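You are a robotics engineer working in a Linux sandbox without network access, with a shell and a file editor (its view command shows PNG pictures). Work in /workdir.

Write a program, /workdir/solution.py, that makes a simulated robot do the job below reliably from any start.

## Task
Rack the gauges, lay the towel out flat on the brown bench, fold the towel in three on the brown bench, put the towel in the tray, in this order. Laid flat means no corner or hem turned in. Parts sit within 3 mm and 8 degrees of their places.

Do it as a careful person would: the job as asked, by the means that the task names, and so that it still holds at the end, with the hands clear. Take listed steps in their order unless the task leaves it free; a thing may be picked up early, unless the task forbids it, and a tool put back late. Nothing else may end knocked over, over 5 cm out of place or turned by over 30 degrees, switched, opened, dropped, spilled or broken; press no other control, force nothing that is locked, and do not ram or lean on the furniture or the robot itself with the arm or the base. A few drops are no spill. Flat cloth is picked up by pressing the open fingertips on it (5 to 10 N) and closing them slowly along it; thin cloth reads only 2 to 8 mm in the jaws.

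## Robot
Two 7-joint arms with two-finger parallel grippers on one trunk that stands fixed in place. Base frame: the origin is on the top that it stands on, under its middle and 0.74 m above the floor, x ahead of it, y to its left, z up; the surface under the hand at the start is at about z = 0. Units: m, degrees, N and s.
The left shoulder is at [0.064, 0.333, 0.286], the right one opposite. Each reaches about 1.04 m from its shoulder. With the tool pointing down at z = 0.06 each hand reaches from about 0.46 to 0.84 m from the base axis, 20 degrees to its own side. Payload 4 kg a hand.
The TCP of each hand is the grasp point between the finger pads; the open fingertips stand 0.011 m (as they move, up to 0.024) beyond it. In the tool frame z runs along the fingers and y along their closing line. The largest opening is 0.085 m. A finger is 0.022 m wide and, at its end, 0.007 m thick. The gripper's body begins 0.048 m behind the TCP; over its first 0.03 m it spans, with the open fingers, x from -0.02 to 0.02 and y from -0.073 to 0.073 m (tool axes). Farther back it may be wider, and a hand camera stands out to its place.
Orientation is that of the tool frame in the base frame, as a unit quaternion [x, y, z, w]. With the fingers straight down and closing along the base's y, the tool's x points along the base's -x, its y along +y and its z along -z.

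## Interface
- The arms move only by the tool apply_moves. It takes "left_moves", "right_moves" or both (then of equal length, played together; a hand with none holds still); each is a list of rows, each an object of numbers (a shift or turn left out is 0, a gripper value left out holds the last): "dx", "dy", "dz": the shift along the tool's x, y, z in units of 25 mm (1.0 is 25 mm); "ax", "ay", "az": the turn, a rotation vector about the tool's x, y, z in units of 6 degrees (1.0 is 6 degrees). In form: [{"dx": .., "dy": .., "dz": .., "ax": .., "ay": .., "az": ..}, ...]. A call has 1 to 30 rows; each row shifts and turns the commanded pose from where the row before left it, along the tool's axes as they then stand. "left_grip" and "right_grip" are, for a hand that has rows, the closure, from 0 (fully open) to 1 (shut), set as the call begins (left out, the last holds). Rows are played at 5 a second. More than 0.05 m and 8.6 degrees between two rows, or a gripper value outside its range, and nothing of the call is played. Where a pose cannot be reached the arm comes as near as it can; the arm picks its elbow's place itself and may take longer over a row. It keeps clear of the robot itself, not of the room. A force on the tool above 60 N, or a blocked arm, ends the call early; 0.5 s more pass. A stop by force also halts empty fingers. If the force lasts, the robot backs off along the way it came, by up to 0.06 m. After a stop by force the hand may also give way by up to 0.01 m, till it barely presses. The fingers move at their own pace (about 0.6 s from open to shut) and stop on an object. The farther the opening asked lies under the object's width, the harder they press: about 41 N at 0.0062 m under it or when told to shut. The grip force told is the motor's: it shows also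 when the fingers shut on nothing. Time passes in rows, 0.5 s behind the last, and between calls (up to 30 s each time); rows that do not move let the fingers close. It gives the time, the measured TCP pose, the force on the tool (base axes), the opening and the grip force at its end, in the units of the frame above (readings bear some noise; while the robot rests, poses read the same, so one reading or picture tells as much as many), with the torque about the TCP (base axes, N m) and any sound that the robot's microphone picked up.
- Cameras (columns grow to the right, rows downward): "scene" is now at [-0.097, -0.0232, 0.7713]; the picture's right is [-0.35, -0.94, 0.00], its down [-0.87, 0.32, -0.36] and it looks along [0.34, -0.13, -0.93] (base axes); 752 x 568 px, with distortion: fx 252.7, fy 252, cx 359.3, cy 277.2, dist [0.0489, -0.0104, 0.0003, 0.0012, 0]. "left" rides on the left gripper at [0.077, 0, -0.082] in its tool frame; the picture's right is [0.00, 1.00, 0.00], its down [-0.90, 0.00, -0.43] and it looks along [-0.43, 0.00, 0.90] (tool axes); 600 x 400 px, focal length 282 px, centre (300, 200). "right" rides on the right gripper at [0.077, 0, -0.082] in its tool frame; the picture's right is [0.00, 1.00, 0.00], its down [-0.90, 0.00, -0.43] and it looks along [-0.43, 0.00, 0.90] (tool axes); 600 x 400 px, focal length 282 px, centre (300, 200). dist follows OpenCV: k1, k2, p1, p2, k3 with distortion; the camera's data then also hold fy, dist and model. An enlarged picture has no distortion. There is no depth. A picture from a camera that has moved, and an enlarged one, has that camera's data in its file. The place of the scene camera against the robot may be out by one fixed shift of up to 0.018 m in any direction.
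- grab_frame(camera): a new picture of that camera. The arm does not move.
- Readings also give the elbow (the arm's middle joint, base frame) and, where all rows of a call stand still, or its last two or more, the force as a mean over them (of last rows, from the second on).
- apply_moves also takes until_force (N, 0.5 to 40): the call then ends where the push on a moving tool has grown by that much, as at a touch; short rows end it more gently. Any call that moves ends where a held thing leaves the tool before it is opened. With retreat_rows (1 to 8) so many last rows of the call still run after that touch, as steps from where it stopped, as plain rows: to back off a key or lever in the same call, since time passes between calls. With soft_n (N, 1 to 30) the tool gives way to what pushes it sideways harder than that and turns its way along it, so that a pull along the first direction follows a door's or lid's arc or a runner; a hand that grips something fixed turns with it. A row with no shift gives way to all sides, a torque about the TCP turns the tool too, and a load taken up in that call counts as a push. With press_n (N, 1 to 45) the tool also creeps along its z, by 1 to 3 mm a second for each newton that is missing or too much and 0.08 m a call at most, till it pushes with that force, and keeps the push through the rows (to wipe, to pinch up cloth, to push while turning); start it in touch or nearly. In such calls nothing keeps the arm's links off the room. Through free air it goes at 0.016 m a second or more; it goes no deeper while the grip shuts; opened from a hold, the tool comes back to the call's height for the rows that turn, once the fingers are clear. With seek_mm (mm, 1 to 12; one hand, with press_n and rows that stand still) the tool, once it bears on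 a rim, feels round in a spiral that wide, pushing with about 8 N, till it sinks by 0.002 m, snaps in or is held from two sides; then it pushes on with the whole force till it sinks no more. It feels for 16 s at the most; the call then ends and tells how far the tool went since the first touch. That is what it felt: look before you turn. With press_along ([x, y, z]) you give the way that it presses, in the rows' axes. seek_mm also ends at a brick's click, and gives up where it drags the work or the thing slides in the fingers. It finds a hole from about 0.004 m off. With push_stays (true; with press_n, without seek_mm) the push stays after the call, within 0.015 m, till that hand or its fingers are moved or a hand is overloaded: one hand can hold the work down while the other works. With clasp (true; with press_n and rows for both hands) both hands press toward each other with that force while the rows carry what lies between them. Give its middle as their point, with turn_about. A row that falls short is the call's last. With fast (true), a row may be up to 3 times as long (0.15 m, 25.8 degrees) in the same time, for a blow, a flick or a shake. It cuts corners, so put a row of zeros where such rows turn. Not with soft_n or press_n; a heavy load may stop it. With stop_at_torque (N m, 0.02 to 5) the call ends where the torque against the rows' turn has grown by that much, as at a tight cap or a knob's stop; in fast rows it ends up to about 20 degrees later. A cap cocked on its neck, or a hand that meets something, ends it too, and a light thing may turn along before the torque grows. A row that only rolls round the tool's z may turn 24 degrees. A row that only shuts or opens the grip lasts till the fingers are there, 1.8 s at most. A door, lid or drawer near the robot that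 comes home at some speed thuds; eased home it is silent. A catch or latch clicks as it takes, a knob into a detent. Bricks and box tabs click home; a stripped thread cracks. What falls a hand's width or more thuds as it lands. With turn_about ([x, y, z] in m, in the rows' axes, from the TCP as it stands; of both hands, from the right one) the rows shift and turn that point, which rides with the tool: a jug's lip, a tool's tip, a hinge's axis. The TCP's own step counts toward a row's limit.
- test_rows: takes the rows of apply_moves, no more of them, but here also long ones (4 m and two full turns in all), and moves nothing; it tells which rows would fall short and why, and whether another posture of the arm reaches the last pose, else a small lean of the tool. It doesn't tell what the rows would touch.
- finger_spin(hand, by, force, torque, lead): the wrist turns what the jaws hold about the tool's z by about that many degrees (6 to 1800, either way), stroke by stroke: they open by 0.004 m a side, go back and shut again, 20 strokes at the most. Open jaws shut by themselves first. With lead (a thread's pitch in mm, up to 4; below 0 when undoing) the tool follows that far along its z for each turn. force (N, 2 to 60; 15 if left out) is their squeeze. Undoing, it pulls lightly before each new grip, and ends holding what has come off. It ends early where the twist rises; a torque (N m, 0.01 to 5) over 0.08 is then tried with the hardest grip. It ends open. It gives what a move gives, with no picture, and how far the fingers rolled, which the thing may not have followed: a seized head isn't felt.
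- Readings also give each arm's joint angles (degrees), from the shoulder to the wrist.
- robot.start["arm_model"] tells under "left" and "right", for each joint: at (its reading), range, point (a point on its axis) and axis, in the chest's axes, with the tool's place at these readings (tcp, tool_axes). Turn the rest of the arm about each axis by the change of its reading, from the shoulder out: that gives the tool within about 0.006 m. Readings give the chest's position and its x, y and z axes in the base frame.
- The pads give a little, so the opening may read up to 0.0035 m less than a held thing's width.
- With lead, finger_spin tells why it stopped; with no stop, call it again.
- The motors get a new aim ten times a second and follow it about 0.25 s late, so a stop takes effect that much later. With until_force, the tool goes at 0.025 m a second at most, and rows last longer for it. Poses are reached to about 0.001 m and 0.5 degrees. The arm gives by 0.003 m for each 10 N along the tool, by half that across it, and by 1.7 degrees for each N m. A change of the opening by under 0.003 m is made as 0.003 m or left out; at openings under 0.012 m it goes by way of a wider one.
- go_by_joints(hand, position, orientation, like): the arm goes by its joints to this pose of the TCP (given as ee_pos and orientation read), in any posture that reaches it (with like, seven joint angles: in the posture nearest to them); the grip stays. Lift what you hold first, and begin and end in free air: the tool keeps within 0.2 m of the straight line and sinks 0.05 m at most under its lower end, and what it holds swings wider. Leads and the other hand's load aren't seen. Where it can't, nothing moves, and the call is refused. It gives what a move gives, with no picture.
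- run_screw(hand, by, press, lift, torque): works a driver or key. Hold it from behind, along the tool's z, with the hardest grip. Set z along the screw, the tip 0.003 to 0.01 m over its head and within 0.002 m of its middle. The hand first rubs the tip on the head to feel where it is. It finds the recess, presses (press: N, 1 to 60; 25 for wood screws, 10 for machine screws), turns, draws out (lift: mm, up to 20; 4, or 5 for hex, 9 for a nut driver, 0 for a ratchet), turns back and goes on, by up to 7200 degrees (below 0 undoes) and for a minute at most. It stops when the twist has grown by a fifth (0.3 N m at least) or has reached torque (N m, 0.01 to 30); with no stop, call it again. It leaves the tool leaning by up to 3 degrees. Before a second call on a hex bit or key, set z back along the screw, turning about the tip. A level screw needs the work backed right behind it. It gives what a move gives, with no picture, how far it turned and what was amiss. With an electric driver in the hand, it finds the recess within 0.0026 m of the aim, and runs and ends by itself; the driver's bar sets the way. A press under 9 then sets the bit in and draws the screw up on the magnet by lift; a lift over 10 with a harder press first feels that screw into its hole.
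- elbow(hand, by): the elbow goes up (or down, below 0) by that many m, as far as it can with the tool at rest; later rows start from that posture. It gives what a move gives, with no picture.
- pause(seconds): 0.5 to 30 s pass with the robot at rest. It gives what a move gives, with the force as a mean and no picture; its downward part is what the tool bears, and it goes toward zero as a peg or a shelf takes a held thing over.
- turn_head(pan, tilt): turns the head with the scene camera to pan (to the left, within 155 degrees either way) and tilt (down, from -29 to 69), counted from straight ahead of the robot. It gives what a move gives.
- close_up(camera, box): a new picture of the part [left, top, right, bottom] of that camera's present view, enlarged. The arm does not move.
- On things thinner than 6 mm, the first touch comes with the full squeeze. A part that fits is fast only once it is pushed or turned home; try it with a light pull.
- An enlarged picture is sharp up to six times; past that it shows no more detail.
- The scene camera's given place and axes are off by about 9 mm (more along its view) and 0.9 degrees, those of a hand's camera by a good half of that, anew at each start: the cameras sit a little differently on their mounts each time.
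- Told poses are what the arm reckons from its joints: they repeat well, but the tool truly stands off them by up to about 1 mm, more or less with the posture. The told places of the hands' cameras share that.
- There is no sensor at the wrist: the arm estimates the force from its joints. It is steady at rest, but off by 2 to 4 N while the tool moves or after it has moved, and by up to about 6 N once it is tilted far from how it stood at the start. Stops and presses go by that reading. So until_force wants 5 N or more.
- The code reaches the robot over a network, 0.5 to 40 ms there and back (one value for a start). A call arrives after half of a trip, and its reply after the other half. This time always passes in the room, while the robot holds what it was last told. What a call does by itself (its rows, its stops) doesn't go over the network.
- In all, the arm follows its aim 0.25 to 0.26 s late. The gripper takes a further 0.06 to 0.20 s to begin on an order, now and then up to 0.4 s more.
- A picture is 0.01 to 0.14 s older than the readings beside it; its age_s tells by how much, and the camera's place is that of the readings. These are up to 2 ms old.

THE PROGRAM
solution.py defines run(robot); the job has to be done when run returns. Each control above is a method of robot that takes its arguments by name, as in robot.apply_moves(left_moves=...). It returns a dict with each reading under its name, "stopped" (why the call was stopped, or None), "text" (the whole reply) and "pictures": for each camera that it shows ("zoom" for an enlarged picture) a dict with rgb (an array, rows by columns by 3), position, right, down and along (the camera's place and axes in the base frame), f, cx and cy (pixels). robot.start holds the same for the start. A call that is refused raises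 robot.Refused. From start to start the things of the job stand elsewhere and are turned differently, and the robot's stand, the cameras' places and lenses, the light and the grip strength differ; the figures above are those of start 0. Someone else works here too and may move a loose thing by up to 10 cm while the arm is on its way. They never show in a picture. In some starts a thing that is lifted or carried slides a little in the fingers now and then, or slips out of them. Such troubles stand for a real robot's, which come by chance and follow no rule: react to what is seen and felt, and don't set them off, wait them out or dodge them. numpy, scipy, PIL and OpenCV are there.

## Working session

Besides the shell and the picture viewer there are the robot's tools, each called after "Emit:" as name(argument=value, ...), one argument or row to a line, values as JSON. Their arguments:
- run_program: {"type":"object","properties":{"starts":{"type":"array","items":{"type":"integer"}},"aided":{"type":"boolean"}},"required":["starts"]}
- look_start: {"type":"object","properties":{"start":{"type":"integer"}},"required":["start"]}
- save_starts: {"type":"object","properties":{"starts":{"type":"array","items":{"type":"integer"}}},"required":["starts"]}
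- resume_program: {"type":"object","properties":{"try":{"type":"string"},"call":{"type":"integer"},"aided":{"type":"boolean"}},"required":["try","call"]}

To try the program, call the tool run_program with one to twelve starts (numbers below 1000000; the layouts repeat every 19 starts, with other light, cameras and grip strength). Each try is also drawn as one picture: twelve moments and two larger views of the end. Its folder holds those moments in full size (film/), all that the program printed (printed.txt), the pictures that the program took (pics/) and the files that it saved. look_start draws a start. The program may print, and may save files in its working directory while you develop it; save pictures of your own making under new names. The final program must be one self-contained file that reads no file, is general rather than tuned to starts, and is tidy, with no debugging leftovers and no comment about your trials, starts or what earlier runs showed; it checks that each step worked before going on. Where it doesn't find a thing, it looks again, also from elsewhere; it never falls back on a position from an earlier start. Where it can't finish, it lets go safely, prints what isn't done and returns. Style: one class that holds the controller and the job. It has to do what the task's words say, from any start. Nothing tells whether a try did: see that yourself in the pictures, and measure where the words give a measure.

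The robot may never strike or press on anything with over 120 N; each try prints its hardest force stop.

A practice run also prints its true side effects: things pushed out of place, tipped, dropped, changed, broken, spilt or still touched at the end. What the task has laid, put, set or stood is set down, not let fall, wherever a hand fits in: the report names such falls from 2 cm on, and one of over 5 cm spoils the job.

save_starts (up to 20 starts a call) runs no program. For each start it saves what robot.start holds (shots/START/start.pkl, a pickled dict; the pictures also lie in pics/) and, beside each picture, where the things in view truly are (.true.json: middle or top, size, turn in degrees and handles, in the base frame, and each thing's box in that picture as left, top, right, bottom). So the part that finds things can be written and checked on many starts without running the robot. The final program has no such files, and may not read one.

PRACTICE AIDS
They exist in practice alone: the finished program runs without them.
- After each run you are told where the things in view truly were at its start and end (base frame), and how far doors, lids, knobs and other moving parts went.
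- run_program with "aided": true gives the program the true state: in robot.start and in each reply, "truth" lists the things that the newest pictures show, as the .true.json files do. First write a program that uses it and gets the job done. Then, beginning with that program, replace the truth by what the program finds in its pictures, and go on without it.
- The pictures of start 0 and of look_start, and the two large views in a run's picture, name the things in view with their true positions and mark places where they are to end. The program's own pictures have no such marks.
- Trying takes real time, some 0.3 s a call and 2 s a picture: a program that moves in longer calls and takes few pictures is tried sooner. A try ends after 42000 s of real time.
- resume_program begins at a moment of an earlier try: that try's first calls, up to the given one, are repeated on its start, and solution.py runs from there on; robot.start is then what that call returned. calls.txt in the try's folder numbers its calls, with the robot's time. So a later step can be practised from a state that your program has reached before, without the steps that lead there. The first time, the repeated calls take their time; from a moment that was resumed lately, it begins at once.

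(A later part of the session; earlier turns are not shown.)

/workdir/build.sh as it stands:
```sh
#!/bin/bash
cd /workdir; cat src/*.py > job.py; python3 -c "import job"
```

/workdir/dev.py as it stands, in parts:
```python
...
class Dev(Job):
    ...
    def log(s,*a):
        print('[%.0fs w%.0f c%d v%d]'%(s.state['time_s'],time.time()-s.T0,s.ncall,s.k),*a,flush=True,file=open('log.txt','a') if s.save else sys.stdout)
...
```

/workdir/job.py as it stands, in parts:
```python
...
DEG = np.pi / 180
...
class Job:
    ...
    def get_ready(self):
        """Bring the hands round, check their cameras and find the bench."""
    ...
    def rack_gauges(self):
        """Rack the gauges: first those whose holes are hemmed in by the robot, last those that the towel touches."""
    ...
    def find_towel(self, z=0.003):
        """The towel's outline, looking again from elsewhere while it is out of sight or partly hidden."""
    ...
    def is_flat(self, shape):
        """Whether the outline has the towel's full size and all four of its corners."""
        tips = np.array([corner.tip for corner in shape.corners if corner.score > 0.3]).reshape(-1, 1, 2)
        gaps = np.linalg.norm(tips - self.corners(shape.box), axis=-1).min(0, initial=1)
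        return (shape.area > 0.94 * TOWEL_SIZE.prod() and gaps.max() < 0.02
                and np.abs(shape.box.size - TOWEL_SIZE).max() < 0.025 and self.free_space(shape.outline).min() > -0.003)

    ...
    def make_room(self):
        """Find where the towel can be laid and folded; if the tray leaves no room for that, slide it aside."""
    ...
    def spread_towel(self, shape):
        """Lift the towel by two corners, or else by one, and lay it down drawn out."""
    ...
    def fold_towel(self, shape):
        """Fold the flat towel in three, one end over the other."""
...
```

```bash
cd /workdir && cat src/60_towel_sight.py src/70_towel_plan.py
```

```text
    # ------------------------------------------------------------------ seeing the towel

    def towel_shape(self, views, centre, reach=0.45, z=0.003):
        """The towel's outline (anticlockwise, a point each millimetre) as the views show it on a level, or None."""
        for view in views:
            yellow, value = self.colour(view, "yellow"), view.hsv[..., 2]
            nearby = cv2.GaussianBlur(yellow * value, (0, 0), 12) / (cv2.GaussianBlur(yellow, (0, 0), 12) + 1e-4)
            view.colours["stripe"] = self.colour(view, "steel") * (value > 0.88 * nearby)
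        grid = self.grid_around(centre, reach, 0.001)
        places = self.cells(np.ones(grid.shape), grid).reshape(*grid.shape, 2)
        off_rack = self.outside(self.rack, places) > 0.015
        yellow = self.mosaic(views, "yellow", z, grid)
        white = self.mosaic(views, "stripe", z, grid) * (self.outside(self.bench, places) < -0.004) * off_rack
        cloth = np.maximum(yellow, self.mosaic(views, "pale", z, grid) * off_rack) + white
        near = cv2.distanceTransform(np.uint8(~self.morph(yellow > 0.6, cv2.MORPH_OPEN, 3)), cv2.DIST_L2, 3) < 22
        parts = self.patches(self.morph(self.morph((cloth > 0.55) & near, cv2.MORPH_CLOSE, 2), cv2.MORPH_OPEN, 1), 1000)
        if not parts:
            return None
        rim = max(cv2.findContours(np.uint8(parts[0].T), cv2.RETR_EXTERNAL, cv2.CHAIN_APPROX_NONE)[0], key=len)[::-1, 0]
        smooth = ndimage.gaussian_filter1d(rim.astype(float), 1.2, axis=0, mode="wrap")
        lengths = np.cumsum(np.linalg.norm(smooth - np.roll(smooth, 1, 0), axis=1))
        line = np.array([np.interp(np.arange(lengths[-1]), lengths, column, period=lengths[-1]) for column in smooth.T]).T
        inward = self.unit(self.bearing(np.roll(line, -3, 0) - np.roll(line, 3, 0)) + np.pi / 2)
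        seen = np.float32(np.max([self.top_view(view, view.free, z, grid) for view in views], 0))
        outline = grid.origin + line * grid.cell
        return Record(outline=outline, box=self.box_around(outline), area=cv2.contourArea(np.float32(outline)),
                      cells=places[::10, ::10][parts[0][::10, ::10]],
                      white=ndimage.map_coordinates(white, (line + 5 * inward).T, order=1) > 0.45,
                      seen=ndimage.map_coordinates(seen, (line - 5 * inward).T, order=1) > 0.5)

    def find_corners(self, shape):
        """The towel's own corners in its outline, the surest first, each with the directions of its two hems.

        They are sharp right angles, and a white stripe meets the long hem at a known distance from them."""
        line = shape.outline
        ends = [(np.roll(line, -side * 7, 0), np.roll(line, -side * 32, 0)) for side in (1, -1)]
        hems = np.array([self.bearing(far - near) for near, far in ends])
        angle = (hems[1] - hems[0]) % (2 * np.pi)
        offsets = np.array([((near - line) * self.unit(hem + np.pi / 2)).sum(1) for (near, _), hem in zip(ends, hems)])
        scores = np.exp(-((angle - np.pi / 2) / (28 * DEG)) ** 2 - (offsets ** 2).sum(0) / 0.004 ** 2)
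        corners = []
        for index in np.flatnonzero((scores == ndimage.maximum_filter1d(scores, 61, mode="wrap")) & (scores > 0.15)):
            sides = (index + np.outer((1, -1), np.arange(120))) % len(line)
            stripes = 0.001 * np.c_[shape.white[sides], [True, True]].argmax(1)
            marked = np.abs(stripes - STRIPE + 0.003) < 0.011
            trust = 0.1 if stripes.min() < STRIPE - 0.025 else 1.0 if marked.any() else 0.45
            if shape.seen[sides[:, :25]].all():
                tip = line[index] + np.linalg.solve(self.unit(hems[:, index] + np.pi / 2), offsets[:, index])
                corners.append(Record(tip=tip, hems=hems[:, index], inward=hems[0, index] + angle[index] / 2, index=index,
                                      long=marked.argmax() if marked.sum() == 1 else None, score=scores[index] * trust,
                                      stripes=stripes))
        return sorted(corners, key=lambda corner: -corner.score)

    def view_from_above(self, target, height=0.48):
        """Pictures of a place from both hands, the nearer one right over it."""
        self.rise(HANDS)
        goals = {}
        for hand in sorted(HANDS, key=lambda hand: abs(np.linalg.norm(target - self.shoulder[hand][:2]) - 0.4)):
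            goals[hand] = self.viewpoint(hand, target, height, goals.get(OTHER[hand]) or self.rest_pose(OTHER[hand]))
        if not self.travel(goals, OPENING):
            self.rest(HANDS)
            self.travel(goals, OPENING)
        return [self.picture(hand) for hand in HANDS]

    def find_towel(self, z=0.003):
        """The towel's outline, looking again from elsewhere while it is out of sight or partly hidden."""
        views, shape = [], None
        for attempt in range(4):
            if attempt > 1 and not shape or not len(self.heap):
                self.survey()
                self.require(len(self.heap), "the towel isn't in sight")
            target = self.heap.mean(0)
            if shape and attempt > 1:
                target = shape.outline[~shape.seen].mean(0)
            views = views * bool(shape) + self.view_from_above(target)
            if shape := self.towel_shape(views, self.heap.mean(0), z=z):
                self.heap = shape.cells
                if (~shape.seen).sum() < 10:
                    break
        self.require(shape, "the towel isn't in sight")
        shape.corners = self.find_corners(shape)
        self.note("towel", shape.box.centre, round(shape.box.angle / DEG), shape.box.size, round(shape.area / TOWEL_SIZE.prod(), 3),
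                  [(corner.tip.round(3).tolist(), round(corner.score, 2)) for corner in shape.corners], len(views))
        return shape

    def is_flat(self, shape):
        """Whether the outline has the towel's full size and all four of its corners."""
        tips = np.array([corner.tip for corner in shape.corners if corner.score > 0.3]).reshape(-1, 1, 2)
        gaps = np.linalg.norm(tips - self.corners(shape.box), axis=-1).min(0, initial=1)
        return (shape.area > 0.94 * TOWEL_SIZE.prod() and gaps.max() < 0.02
                and np.abs(shape.box.size - TOWEL_SIZE).max() < 0.025 and self.free_space(shape.outline).min() > -0.003)

    # ------------------------------------------------------------------ planning moves with the towel

    def plan_hand(self, hand, grip, other):
        """The cheapest attitudes of a hand along a grip's way: the cost, the turn chosen and the poses.

        A grip has the fingertips' points, a direction in the cloth at each of them, and the costs of the
        turns by which the closing line may differ from that direction."""
        turns = np.array(list(grip.turns))
        tilt, side = LEANS.T
        rotations = self.attitude(grip.angles[:, None, None] + turns[:, None] + np.pi / 2, tilt) @ self.turn(0, side)
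        positions = grip.points[:, None, None] - TIP * rotations[..., 2]
        positions[..., 2] += 0.02 * np.abs(np.sin(side)) + 0.011 * np.abs(np.sin(tilt))
        if grip.held:
            positions[0], rotations[0] = self.aim[hand]
        other = tuple(part[:, None, None] for part in other) if other[0].ndim > 1 else other
        cost = self.strain(hand, positions, rotations, 0.02, self.obstacles(), other) + 0.4 * (tilt ** 2 + side ** 2)
        if grip.points[0, 2] < 0.1:
            cost[0] += 50 * (side != 0) + 4 * tilt ** 4 + np.array(list(grip.turns.values()))[:, None]
        cost[0] *= not grip.held
        joints, total, choices = self.posture(hand, positions, rotations), cost[0], []
        for key in range(1, len(cost)):
            change = np.abs(joints[key][:, :, None] - joints[key - 1][:, None]).max(-1)
            options = total[:, None] + 0.25 * change ** 2 + 50 * (change > 1.9)
            choices.append(options.argmin(-1))
            total = options.min(-1) + cost[key]
        turn, lean = np.unravel_index(total.argmin(), total.shape)
        leans = [lean]
        for choice in choices[::-1]:
            leans.insert(0, choice[turn, leans[0]])
        chosen = np.arange(len(cost)), turn, leans
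        return Record(cost=total.min(), turn=turns[turn], poses=(positions[chosen], rotations[chosen]), grip=grip)

    def plan_grips(self, grips, orders=None, limit=50):
        """The cost and the hands' plans for one grip or two, for the best way of sharing them out."""
        best = np.inf, None
        for hands in orders or permutations(HANDS, len(grips)):
            shares = dict(zip(hands, grips))
            if any(np.linalg.norm(grip.points - self.shoulder[hand], axis=1).max() > 0.93 for hand, grip in shares.items()):
                continue
            poses = {hand: self.rest_pose(hand) for hand in HANDS}
            for hand, grip in shares.items():
                outward = self.bearing(self.shoulder[hand] - grip.points)
                poses[hand] = grip.points + TIP * UP, self.attitude(outward + np.pi, 15 * DEG)
            plans = {}
            for hand in (hands + hands[:-1]):
                plans[hand] = self.plan_hand(hand, shares[hand], poses[OTHER[hand]])
                poses[hand] = plans[hand].poses
            cost = sum(plan.cost for plan in plans.values())
            if cost < min(best[0], limit):
                best = cost, plans
        return best

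    def box_fits(self, centres, angles, size, taper=0.0):
        """How much room is left round rectangles of this size on the bench, which may narrow toward the back."""
        strokes = self.rectangle(size, 0.0, count=10)
        strokes[..., 1] *= 1 - taper * (0.5 - strokes[..., 0] / size[0])
        outline = self.laid(strokes, np.c_[centres, angles]).reshape(len(centres), strokes.size // 3, 3)
        return np.minimum(self.free_space(outline).min(1), self.free_space(centres) - 0.3 * size.min())

    def places_for(self, size, taper=0.0):
        """Rectangles of this size that fit on the bench, the handiest first; their angles run over a full turn."""
        centres = self.cells(self.on_bench() & (np.indices(MAP.shape) % 6 == 0).all(0))
        centres = centres[(self.free_space(centres) > size.min() / 2) & (centres[:, 0] > 0.2) & (np.abs(centres[:, 1]) < 0.35)]
        angles = np.tile(self.bench.angle + HEADINGS[::2], len(centres))
        centres = np.repeat(centres, len(HEADINGS[::2]), 0)
        room = self.box_fits(centres, angles, size, taper)
        corners = self.laid(self.rectangle(size, 0.0, count=1), np.c_[centres, angles])[:, :2, :, :2]
        reach = np.array([np.linalg.norm(corners - self.shoulder[hand][:2], axis=-1) for hand in HANDS])
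        cost = (40 * (np.maximum(0, np.abs(reach - 0.48) - 0.15) ** 2).sum((0, 2, 3))
                + 15 * np.maximum(0, 0.2 - corners[..., 0]).sum((1, 2)) + 60 * np.maximum(0, 0.03 - room))
        return [Record(centre=centres[index], angle=angles[index], size=size, cost=cost[index], room=room[index])
                for index in np.argsort(cost) if room[index] > 0.006]

    def fold_grips(self, box, reach):
        """The grips that take the hem at the back end of a box forward, so that it comes to lie reach farther on."""
        along, across = self.unit(box.angle), self.unit(box.angle + np.pi / 2)
        way = reach - PINCH - 2 * INSET
        arc = np.array([[0, 0], [0.15, 0.4], [0.6, 0.45], [1, 0.1]]) * way
        grips = []
        for side in (-1, 1):
            start = box.centre + (INSET - box.size[0] / 2) * along + side * (box.size[1] / 2 - INSET) * across
            slant = -side * 35 * DEG
            grips.append(Record(points=self.at(start + arc[:, :1] * along, arc[:, 1] + 0.002), angles=np.full(4, box.angle),
                                turns={0.0: 0, np.pi: 0, slant: 0.7, slant + np.pi: 0.7}, held=False))
        return grips

    def plan_folds(self, box):
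        """The cost of folding the towel in three where it lies as this box."""
        ends = [Record(**{**vars(box), "angle": box.angle + turn}) for turn in (0, np.pi)]
        first = self.plan_grips(self.fold_grips(ends[0], 2 * box.size[0] / 3))[0]
        return first + (self.plan_grips(self.fold_grips(ends[1], 2 * box.size[0] / 3))[0] if first < np.inf else 0)

    def find_homes(self, count=24):
        """Places where the towel can lie flat and be folded, the best first."""
        homes = [box for box in self.places_for(TOWEL_SIZE) if 0 <= self.wrap(box.angle - self.bench.angle + 0.1) < np.pi]
        homes = [Record(**{**vars(box), "cost": self.plan_folds(box) + 100 * max(0, 0.025 - box.room)})
                 for box in self.spaced(homes, count)]
        return sorted([box for box in homes if box.cost < 30], key=lambda box: box.cost)

    def laying_way(self, box, side):
        """The fingertips' points for laying the towel as a box, by its front corner on this side (0 for one hand)."""
        hang = box.size[0] - INSET - PINCH / 2
        back, height = np.array([[hang + RUN_UP, min(hang + 0.07, 0.47)], [hang + RUN_UP, hang + 0.02],
                                 [hang + RUN_UP - 0.09, hang - 0.03], [hang / 2, 0.45 * hang], [0.04, 0.02], [0, 0.005]]).T
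        front = box.size[0] / 2 - INSET - PINCH / 2
        return self.at(box.centre + np.outer(front - back, self.unit(box.angle))
                       + side * (box.size[1] / 2 - INSET - 0.006) * self.unit(box.angle + np.pi / 2), height)

    def laying_options(self, span):
        """The best boxes in which to lay the towel when it is held by corners this far apart, or by one (span 0).

        Each comes with its cost and with the hands that take its sides."""
        span = min([0.0, *TOWEL_SIZE, np.hypot(*TOWEL_SIZE)], key=lambda known: abs(known - span))
        if span not in self.layings:
            size = np.array([TOWEL_SIZE.prod() / span, span] if span else [0.47, 0.18])
            turns = {TOWEL_SIZE[1]: (0, np.pi), TOWEL_SIZE[0]: (np.pi / 2, -np.pi / 2)}.get(span, ())
            boxes = [Record(centre=home.centre, angle=home.angle + turn, size=size, cost=home.cost)
                     for home in self.homes[:10] for turn in turns]
            boxes += [Record(**{**vars(box), "cost": 10 * bool(turns) + box.cost})
                      for box in self.spaced(self.places_for(size, 0.6 * (span > TOWEL_SIZE[0])), 12 if turns else 24)]
            options = []
            for box in boxes:
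                if box.cost > min([np.inf] + [option.cost + 4 for option in options]):
                    continue
                grips = [Record(points=self.laying_way(box, side)[[0, 2, 3, 5]], angles=np.full(4, box.angle), held=False,
                                turns=dict.fromkeys(np.arange(4) * np.pi / 2, 0)) for side in ((-1, 1) if span else (0,))]
                cost, plans = self.plan_grips(grips)
                start = np.linspace(grips[0].points[0], grips[-1].points[0], 9)
                crowded = np.mean([self.outside(thing, start) < 0.01 for thing in (self.rack, self.tray)])
                if plans:
                    options.append(Record(box=box, cost=cost + box.cost + 4 * crowded, hands=tuple(plans)))
            self.layings[span] = sorted(options, key=lambda option: option.cost)
        return self.layings[span]

    def spaced(self, boxes, count):
        """The first boxes that differ clearly from one another."""
        kept = []
        for box in boxes:
            if len(kept) < count and all(np.linalg.norm(box.centre - other.centre) > 0.03
                                         or abs(self.wrap(box.angle - other.angle)) > 0.1 for other in kept):
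                kept.append(box)
        return kept

    def carrying_grips(self, holds, box):
        """The grips that take one or two holds on the towel up, round to where it is laid as a box, and down.

        A hold has a point and the cloth's direction there: toward the other hold, or else into the cloth."""
        sides = (-1, 1) if len(holds) == 2 else (0,)
        ways = [self.laying_way(box, side) for side in sides]
        first, last = np.array([hold.point for hold in holds]), np.array([way[0] for way in ways])
        if len(holds) == 2:
            heading, span = self.bearing(first[1] - first[0]), np.linalg.norm(first[1] - first[0])
            swing, slack_span = self.wrap(box.angle + np.pi / 2 - heading), max(span, 0.215)
        else:
            heading, swing, span, slack_span = holds[0].angle, self.wrap(box.angle + np.pi - holds[0].angle), 0, 0
        share = np.array([0, 0, 0.2, 0.6, 1])
        middle = first.mean(0) + share[:, None] * (last.mean(0) - first.mean(0))
        middle[1:, 2] = np.maximum(first[:, 2].max(), last[0, 2] * np.array([0.3, 0.9, 1, 1]))
        grips = []
        for hold, side, way in zip(holds, sides, ways):
            points = middle + side / 2 * self.at(np.interp(share, [0, 0.2], [span, slack_span])[:, None]
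                                                 * self.unit(heading + share * swing), 0.0)
            points[0] = hold.point
            twist = self.wrap(heading + np.pi * (side > 0) - hold.angle)
            angles = hold.angle + np.minimum(1, 2 * share) * twist + share * swing
            grips.append(Record(points=np.r_[points, way], angles=np.r_[angles, np.full(len(way), angles[-1])],
                                turns=hold.turns, held=hold.held))
        return grips

    def plan_laying(self, holds, span, hands=None):
        """The hands' plans for laying the towel down from these holds, which certain hands may have already."""
        best, limit = None, 50
        for option in self.laying_options(span)[:8]:
            for order in permutations(range(len(holds))):
                if option.cost < limit - 1 and not (hands and len(hands) == 2 and option.hands != tuple(hands[i] for i in order)):
                    grips = self.carrying_grips([holds[index] for index in order], option.box)
                    cost, plans = self.plan_grips(grips, [hands if hands and len(hands) == 1 else option.hands])
                    if cost + option.box.cost < limit:
                        best, limit = Record(plans=plans, box=option.box, order=order), cost + option.box.cost
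            if limit < option.cost + 4:
                break
        self.note("laying", round(span, 3), best and (list(best.plans), best.box.centre, round(self.wrap(best.box.angle) / DEG)), round(limit, 1))
        return best
```

```bash
cd /workdir && cat src/80_towel.py src/99_tail.py; cat t_corner.py t_view.py
```

```text
    # ------------------------------------------------------------------ moving the tray

    def find_tray(self):
        """Look where the tray is now."""
        tray = self.tray and self.find_level(self.view_from_above(self.tray.centre), "blue", TRAY_SIZE, TRAY_HEIGHT, self.tray_outline())
        self.tray = tray
        if not tray:
            self.survey()
        self.require(self.tray, "the tray isn't in sight")

    def plan_sliding(self, offset):
        """The cost, the hand and its best pose on the tray's rim for sliding the tray by an offset."""
        rim = self.laid(self.rectangle(TRAY_SIZE - 0.003, TRAY_HEIGHT + 0.005, 0.05, 6), np.array([[*self.tray.centre, self.tray.angle]]))[0]
        points = rim.mean(1)[:, None, None]
        headings = self.bearing(rim[:, 1] - rim[:, 0])[:, None, None] + np.array([[0], [np.pi]])
        tilts = np.array([0, -15, 15, -30, 30]) * DEG
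        rotations = self.attitude(headings, tilts)
        positions = points + 0.012 * (-UP - rotations[..., 2])
        way = self.unit(self.bearing(offset))
        arms = points[..., :2] - self.tray.centre
        base = tilts ** 2 + 12 * np.abs(arms @ [way[1], -way[0]]) - 2 * arms @ way
        options = []
        for hand in HANDS:
            cost = base + sum(self.grip_cost(hand, self.tray, positions + self.at(share * offset, 0.0), rotations, 0.04)
                              for share in (0, 0.5, 1))
            best = np.unravel_index(cost.argmin(), cost.shape)
            options.append((cost[best], hand, (positions[best], rotations[best])))
        return min(options, key=lambda option: option[0])

    def slide_tray(self, goal):
        """Slide the tray by its rim until its centre is at goal. Tells whether it is."""
        for _ in range(4):
            offset, expected = goal - self.tray.centre, self.tray
            if np.linalg.norm(offset) < 0.015:
                return True
            cost, hand, (position, rotation) = self.plan_sliding(offset)
            self.note("slide", hand, offset, round(cost, 1), position)
            self.rest([OTHER[hand]])
            if cost < 50 and self.rise([hand]) and self.travel({hand: (self.hover(position), rotation)}, 0.04):
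                fit, _ = self.fit_outline([self.picture(hand)], lambda trials: self.laid(self.tray_outline(), trials),
                                          [*expected.centre, expected.angle], [0.004, 0.004, 0.015], 0.003)
                self.note("tray", fit[:2] - expected.centre, _)
                self.follow({hand: [(position + 0.035 * UP, rotation)]})
                if self.follow({hand: [(position, rotation)]}, until_force=8):
                    self.hold([hand], opening=0.0)
                    self.note("rim", self.width(hand), self.force(hand))
                    if 0.001 < self.width(hand) < 0.008:
                        self.shift([hand], self.at(offset, 0.001), step=0.02)
                    self.note("slid", self.width(hand), self.force(hand))
                    self.hold([hand], opening=0.04)
            self.tray = Record(**{**vars(expected), "centre": (expected.centre + goal) / 2})
            self.find_tray()
        return np.linalg.norm(goal - self.tray.centre) < 0.03

    def make_room(self):
        """Find where the towel can be laid and folded; if the tray leaves no room for that, slide it aside."""
        self.homes = self.find_homes()
        if self.homes and self.homes[0].cost < 4.5:
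            return
        self.find_tray()
        tray, options = self.tray, []
        for offset in np.array(list(product(np.arange(-0.06, 0.1, 0.03), np.arange(-0.25, 0.26, 0.05)))):
            self.tray = None
            way = tray.centre + np.outer(np.linspace(0.2, 1, 5), offset)
            if self.box_fits(way, np.full(len(way), tray.angle), TRAY_SIZE).min() > 0.008:
                self.tray = Record(**{**vars(tray), "centre": way[-1]})
                options += [(box.cost + 4 * np.linalg.norm(offset), offset) for box in self.places_for(TOWEL_SIZE + [0.06, 0.0])[:1]]
        self.tray = tray
        for _, offset in sorted(options, key=lambda option: option[0]):
            if self.plan_sliding(offset)[0] < 20:
                self.tray_home = tray.centre
                self.slide_tray(tray.centre + offset)
                self.homes = self.find_homes()
                break
        self.require(self.homes, "there is no room to lay the towel flat")

    # ------------------------------------------------------------------ handling the towel

    def holds_cloth(self, hand):
        return 0.0012 < self.width(hand) < 0.035

    def follow_plans(self, plans, first, last=None, **options):
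        return self.follow({hand: list(zip(*plan.poses))[first:last] for hand, plan in plans.items()}, **options)

    def let_go(self, hands):
        """Open the fingers and lift them clear."""
        self.hold(hands, 2, opening=0.045)
        self.shift(hands, 0.04 * UP, step=0.02)
        self.rise(hands)

    def sight_pinch(self, hand, plan, tip):
        """Correct a plan by a look at the corner under the hand. Tells whether the towel still lies as it did."""
        view = self.picture(hand)
        shape = self.towel_shape([view], plan.grip.points[0], 0.15)
        if not shape or tip is None:
            return bool(shape) and cv2.pointPolygonTest(np.float32(shape.outline), plan.grip.points[0, :2].tolist(), False) > 0
        offset = min([corner.tip - tip for corner in self.find_corners(shape)], key=np.linalg.norm, default=np.ones(2))
        self.note("sight", hand, offset)
        if np.linalg.norm(offset) > 0.018:
            return np.linalg.norm(shape.outline - tip, axis=1).min() < 0.008
        plan.poses[0][:, :2] += offset
        return True

    def pinch(self, plans, tips, opening=PINCH):
        """Pinch the towel where the hands' plans begin, near these corners' tips. Tells whether all hands hold it."""
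        hands = list(plans)
        self.rise(HANDS)
        goals = {hand: self.rest_pose(hand) for hand in HANDS}
        goals.update({hand: (self.hover(plan.poses[0][0]), plan.poses[1][0]) for hand, plan in plans.items()})
        if not (self.travel(goals, opening) or self.rest(HANDS) and self.travel(goals, opening)):
            return False
        if not all(self.sight_pinch(hand, plan, tip) for (hand, plan), tip in zip(plans.items(), tips)):
            return False
        clear = 0.075 if any(tip is None for tip in tips) else 0.016
        self.follow({hand: [(plan.poses[0][0] + clear * UP, plan.poses[1][0])] for hand, plan in plans.items()}, step=0.04)
        for hand, plan in plans.items():
            self.follow({hand: [(plan.poses[0][0] - 0.012 * UP, plan.poses[1][0])]}, until_force=5)
        self.note("touch", [(self.pose(hand)[0] - plan.poses[0][0], self.force(hand)) for hand, plan in plans.items()])
        self.hold(hands, 4, opening=0.0, press_n=7)
        self.shift(hands, 0.012 * UP, step=0.012, opening=0.0)
        self.note("pinched", [(self.width(hand), self.state[hand + "_grasp_force"]) for hand in hands])
        if all(map(self.holds_cloth, hands)):
            return True
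        self.let_go(hands)
        return False

    def stretch(self, plans, key):
        """Draw two hands apart until the towel is taut between them, taking on the attitudes of their plans' key."""
        first, second = (self.aim[hand][0] for hand in plans)
        span = np.linalg.norm(second - first)
        ways = dict(zip(plans, np.outer((-1, 1), (second - first) / span)))
        self.follow({hand: [(self.aim[hand][0], plan.poses[1][key])] for hand, plan in plans.items()})
        self.follow({hand: [(self.aim[hand][0] + way * (0.52 - span) / 2, self.aim[hand][1])] for hand, way in ways.items()},
                    step=0.0048, until_force=7)
        self.note("taut", [self.force(hand) for hand in plans], self.state["stopped"])
        self.follow({hand: [(self.aim[hand][0] - 0.004 * way, self.aim[hand][1])] for hand, way in ways.items()})

    def fingertips(self, hand):
        return self.aim[hand][0] + TIP * self.aim[hand][1][:, 2]

    def lay_down(self, hands):
        """Lay the towel down from where these hands hold it, drawing it out behind them, and let go."""
        points = [self.fingertips(hand) for hand in hands]
        span = np.linalg.norm(points[-1] - points[0])
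        holds = []
        for hand, point, other in zip(hands, points, points[::-1]):
            angle = self.bearing(other - point) if span else self.bearing(self.aim[hand][1][:, 1])
            holds.append(Record(point=point, angle=angle, turns={self.bearing(self.aim[hand][1][:, 1]) - angle: 0}, held=True))
        laying = self.plan_laying(holds, span and span + 2 * INSET + 0.012, hands)
        self.note("span", span)
        if laying:
            plans = laying.plans
            if span:
                first, second = (plan.poses[0] + TIP * plan.poses[1][..., 2] for plan in plans.values())
                excess = (second - first) * (1 - span / np.linalg.norm(second - first, axis=1, keepdims=True)) / 2
                for plan, side in zip(plans.values(), (1, -1)):
                    plan.poses[0][:] += side * excess
            self.follow_plans(plans, 2, step=0.035)
            self.heap = self.corners(laying.box)
        holding = [hand for hand in hands if self.holds_cloth(hand)]
        self.note("laid", [(self.width(hand), self.force(hand)) for hand in hands], [self.aim[hand][0] for hand in hands])
        if len(holding) < len(hands) and holding and self.fingertips(holding[0])[2] > 0.1:
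            self.rest([OTHER[holding[0]]], 0.045)
            return self.lay_down(holding)
        if holding and (height := min(self.fingertips(hand)[2] for hand in holding)) > 0.04:
            self.shift(holding, (0.03 - height) * UP, until_force=8)
        self.let_go(hands)

    def corner_hold(self, corner, hem=None):
        """A hold near a corner, with the direction of one of its hems, or else the one into the cloth."""
        angle = corner.inward if hem is None else corner.hems[hem]
        slant = self.wrap(corner.inward - angle)
        turns = {slant: 0, slant - np.pi / 4: 0.4, slant + np.pi / 4: 0.4}
        return Record(point=self.at(corner.tip + 1.4 * INSET * self.unit(corner.inward), 0.002), angle=angle, held=False,
                      turns={turn + flip: cost for turn, cost in turns.items() for flip in (0, np.pi)}, tip=corner.tip)

    def spreading_choices(self, shape):
        """Holds by which the towel may be lifted to spread it, each with the span expected; the most promising first."""
        choices = []
        for pair in combinations([corner for corner in shape.corners if corner.score > 0.25], 2):
            distance, heading = np.linalg.norm(pair[1].tip - pair[0].tip), self.bearing(pair[1].tip - pair[0].tip)
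            if distance > TOWEL_SIZE[0] + 0.015:
                ways = [((None, None), np.hypot(*TOWEL_SIZE), 2.0)]
            else:
                ways = []
                for hems, span in product(product((0, 1), repeat=2), TOWEL_SIZE[TOWEL_SIZE > distance - 0.015]):
                    errors = self.wrap(np.array([pair[0].hems[hems[0]], pair[1].hems[hems[1]] + np.pi]) - heading)
                    clashes = sum(corner.long is not None and (corner.long == hem) != (span == TOWEL_SIZE[0])
                                  for corner, hem in zip(pair, hems))
                    ways.append((hems, span, 0.4 * (errors ** 2).sum() + 1.5 * clashes + 2 * (span - distance)))
            hems, span, doubt = min(ways, key=lambda way: way[2])
            choices.append((doubt - np.log(pair[0].score * pair[1].score), span, list(map(self.corner_hold, pair, hems))))
        choices += [(3.5 - np.log(corner.score), 0.0, [self.corner_hold(corner)]) for corner in shape.corners]
        inner = shape.cells[np.linalg.norm(shape.cells[:, None] - shape.outline[::5], axis=-1).min(1) > 0.015]
        for point in self.random.permutation(inner)[:6]:
            hold = Record(point=self.at(point, 0.002), angle=self.bearing(shape.box.centre - point), held=False, tip=None,
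                          turns=dict.fromkeys(np.arange(8) * np.pi / 4, 0))
            choices.append((8 - 10 * np.linalg.norm(point - shape.box.centre), 0.0, [hold]))
        return sorted(choices, key=lambda choice: choice[0] + 0.8 * self.random.random())

    def spread_towel(self, shape):
        """Lift the towel by two corners, or else by one, and lay it down drawn out."""
        for doubt, span, holds in self.spreading_choices(shape):
            self.note("choice", round(doubt, 1), span, [hold.point[:2] for hold in holds])
            if laying := self.plan_laying(holds, span):
                break
        else:
            raise RuntimeError("no hand can take the towel where it lies")
        plans = laying.plans
        if self.pinch(plans, [holds[index].tip for index in laying.order]):
            if self.follow_plans(plans, 1, 5, step=0.04) and len(plans) == 2:
                self.stretch(plans, 5)
            holding = [hand for hand in plans if self.holds_cloth(hand)]
            self.rest([hand for hand in plans if hand not in holding], 0.045)
            if holding:
                self.lay_down(holding)

    def fold_end(self, box, reach):
        """Fold the hem at the back end of a box forward by reach. Tells whether it was carried all the way."""
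        grips = self.fold_grips(box, reach)
        cost, plans = self.plan_grips(grips)
        self.note("fold", round(cost, 1), plans and [(hand, plan.turn) for hand, plan in plans.items()])
        if not (plans and self.pinch(plans, self.corners(box)[[3, 2]])):
            return False
        self.follow_plans(plans, 1, step=0.025)
        carried = all(map(self.holds_cloth, plans))
        self.let_go(list(plans))
        return carried

    def extent(self, shape, angle):
        """The box at this angle round an outline."""
        axes = self.turn(2, angle)[:2, :2]
        low, high = np.percentile(shape.outline @ axes, [4, 96], axis=0)
        return Record(centre=axes @ (low + high) / 2, angle=angle, size=high - low)

    def fold_towel(self, shape):
        """Fold the flat towel in three, one end over the other."""
        box = self.extent(shape, shape.box.angle)
        self.fold_end(box, 2 * box.size[0] / 3 - 0.008)
        box = self.extent(self.find_towel(), box.angle + np.pi)
        self.note("after one", box)
        self.fold_end(box, box.size[0] - 0.006)
        shape = self.find_towel(0.008)
        self.note("after two", self.extent(shape, box.angle))
        return shape

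def run(robot):
    Job(robot).run()
from dev import *
import glob
def draw(j,vs,c,z=0.003,size=500,reach=0.28,txt=''):
    sh=j.towel_shape(vs,c,z=z)
    if sh: c=sh.box.centre
    g=j.grid_around(c,reach,2*reach/size)
    T=[j.top_view(v,np.dstack([v.rgb*v.free[...,None],v.free]).astype(np.float32),z,g) for v in vs]; S=sum(T)
    im=np.uint8(S[...,:3]/np.maximum(S[...,3:],1e-3))[:size,:size][::-1,::-1].copy()
    px=lambda p:tuple(np.int32((size-1-(p-g.origin)[::-1]/g.cell)))
    if sh:
        for p in sh.outline[::6]: cv2.circle(im,px(p),0,(0,0,0),-1)
        for k in j.find_corners(sh):
            for n,h in enumerate(k.hems): cv2.line(im,px(k.tip),px(k.tip+0.03*j.unit(h)),(255,0,0) if k.long==n else (0,0,255),1)
            cv2.putText(im,'%.2f %d/%d'%(k.score,*(k.stripes*1000)),tuple(np.clip(px(k.tip-0.015*j.unit(k.inward)),12,[size-95,size-4])),0,.45,(0,255,255),1,cv2.LINE_AA)
        txt+=' %.3fx%.3f a%.2f'%(*sh.box.size,sh.area/TOWEL_SIZE.prod())
    cv2.putText(im,txt,(3,16),0,.55,(255,0,255),2)
    return im
def grid(ims,cols,out='v/sheet.png'):
    while len(ims)%cols: ims.append(ims[0]*0)
    cv2.imwrite(out,np.vstack([np.hstack(ims[i:i+cols]) for i in range(0,len(ims),cols)])[...,::-1])
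if __name__=='__main__':
    ims=[]
    for s in (19,20,21,22,26,27,28):
        fs=sorted(glob.glob(f'runs/009_start{s}/v*.pkl'))[-4:]; fs=[f for f in fs if pickle.load(open(f,'rb'))['who'].startswith('run')]
        j,d=offline(fs[-1]); vs=[loadview(j,f) for f in fs]; t=time.time()
        ims.append(draw(j,vs,j.heap.mean(0),size=375,reach=0.22,txt=f'{s} {len(vs)}')); print(time.time()-t)
    grid(ims,4)
import sys; sys.path.insert(0,'/workdir')
from dev import *
import glob
def sheet(ims,cols,w,out):
    rows=[]
    ims=[cv2.resize(i,(w,int(w*2/3)),interpolation=cv2.INTER_AREA) for i in ims]
    while len(ims)%cols: ims.append(ims[0]*0)
    cv2.imwrite(out,np.vstack([np.hstack(ims[i:i+cols]) for i in range(0,len(ims),cols)])[...,::-1])
if __name__=='__main__':
    fs=sorted(glob.glob(sys.argv[1]+'/v*.pkl'))
    if len(sys.argv)>2:
        a,b=map(int,sys.argv[2].split('-')); fs=[f for f in fs if a<=int(f[-7:-4])<=b]
    cols=int(sys.argv[3]) if len(sys.argv)>3 else 3
    ims=[]
    for f in fs:
        d=pickle.load(open(f,'rb')); im=cv2.imdecode(d['raw']['rgb'],1)
        im=cv2.resize(im,(600,400),interpolation=cv2.INTER_AREA)
        cv2.putText(im,f[-7:-4]+' '+d['camera']+' '+d['who'],(5,22),0,0.7,(255,0,255),2); ims.append(im)
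    sheet(ims,cols,1500//cols,'/workdir/v/sheet.png')
```

```bash
cd /workdir && cat > solution.py <<'EOF'
import sys; sys.path.insert(0,'/workdir')
from dev import *
import traceback
def run(robot):
    j=Dev(robot)
    try:
        j.get_ready(); j.log('ready',j.mount,j.room)
        try: j.rack_gauges(); j.log('gauges done')
        except RuntimeError as e: j.log('GAUGES FAILED',e)
        shape=j.find_towel()
        j.make_room(); j.log('homes',[(h.centre,round(h.angle/DEG),round(h.cost,1)) for h in j.homes[:2]])
        for k in range(5):
            shape=j.find_towel()
            if j.is_flat(shape): break
            if k<4: j.spread_towel(shape)
        else: j.log('NOT FLAT'); return
        j.log('FLAT after',k)
        j.fold_towel(shape)
        j.log('done')
    except Exception: j.log(traceback.format_exc()); print('FAILED')
EOF
./build.sh
```

```text
(no output)
```

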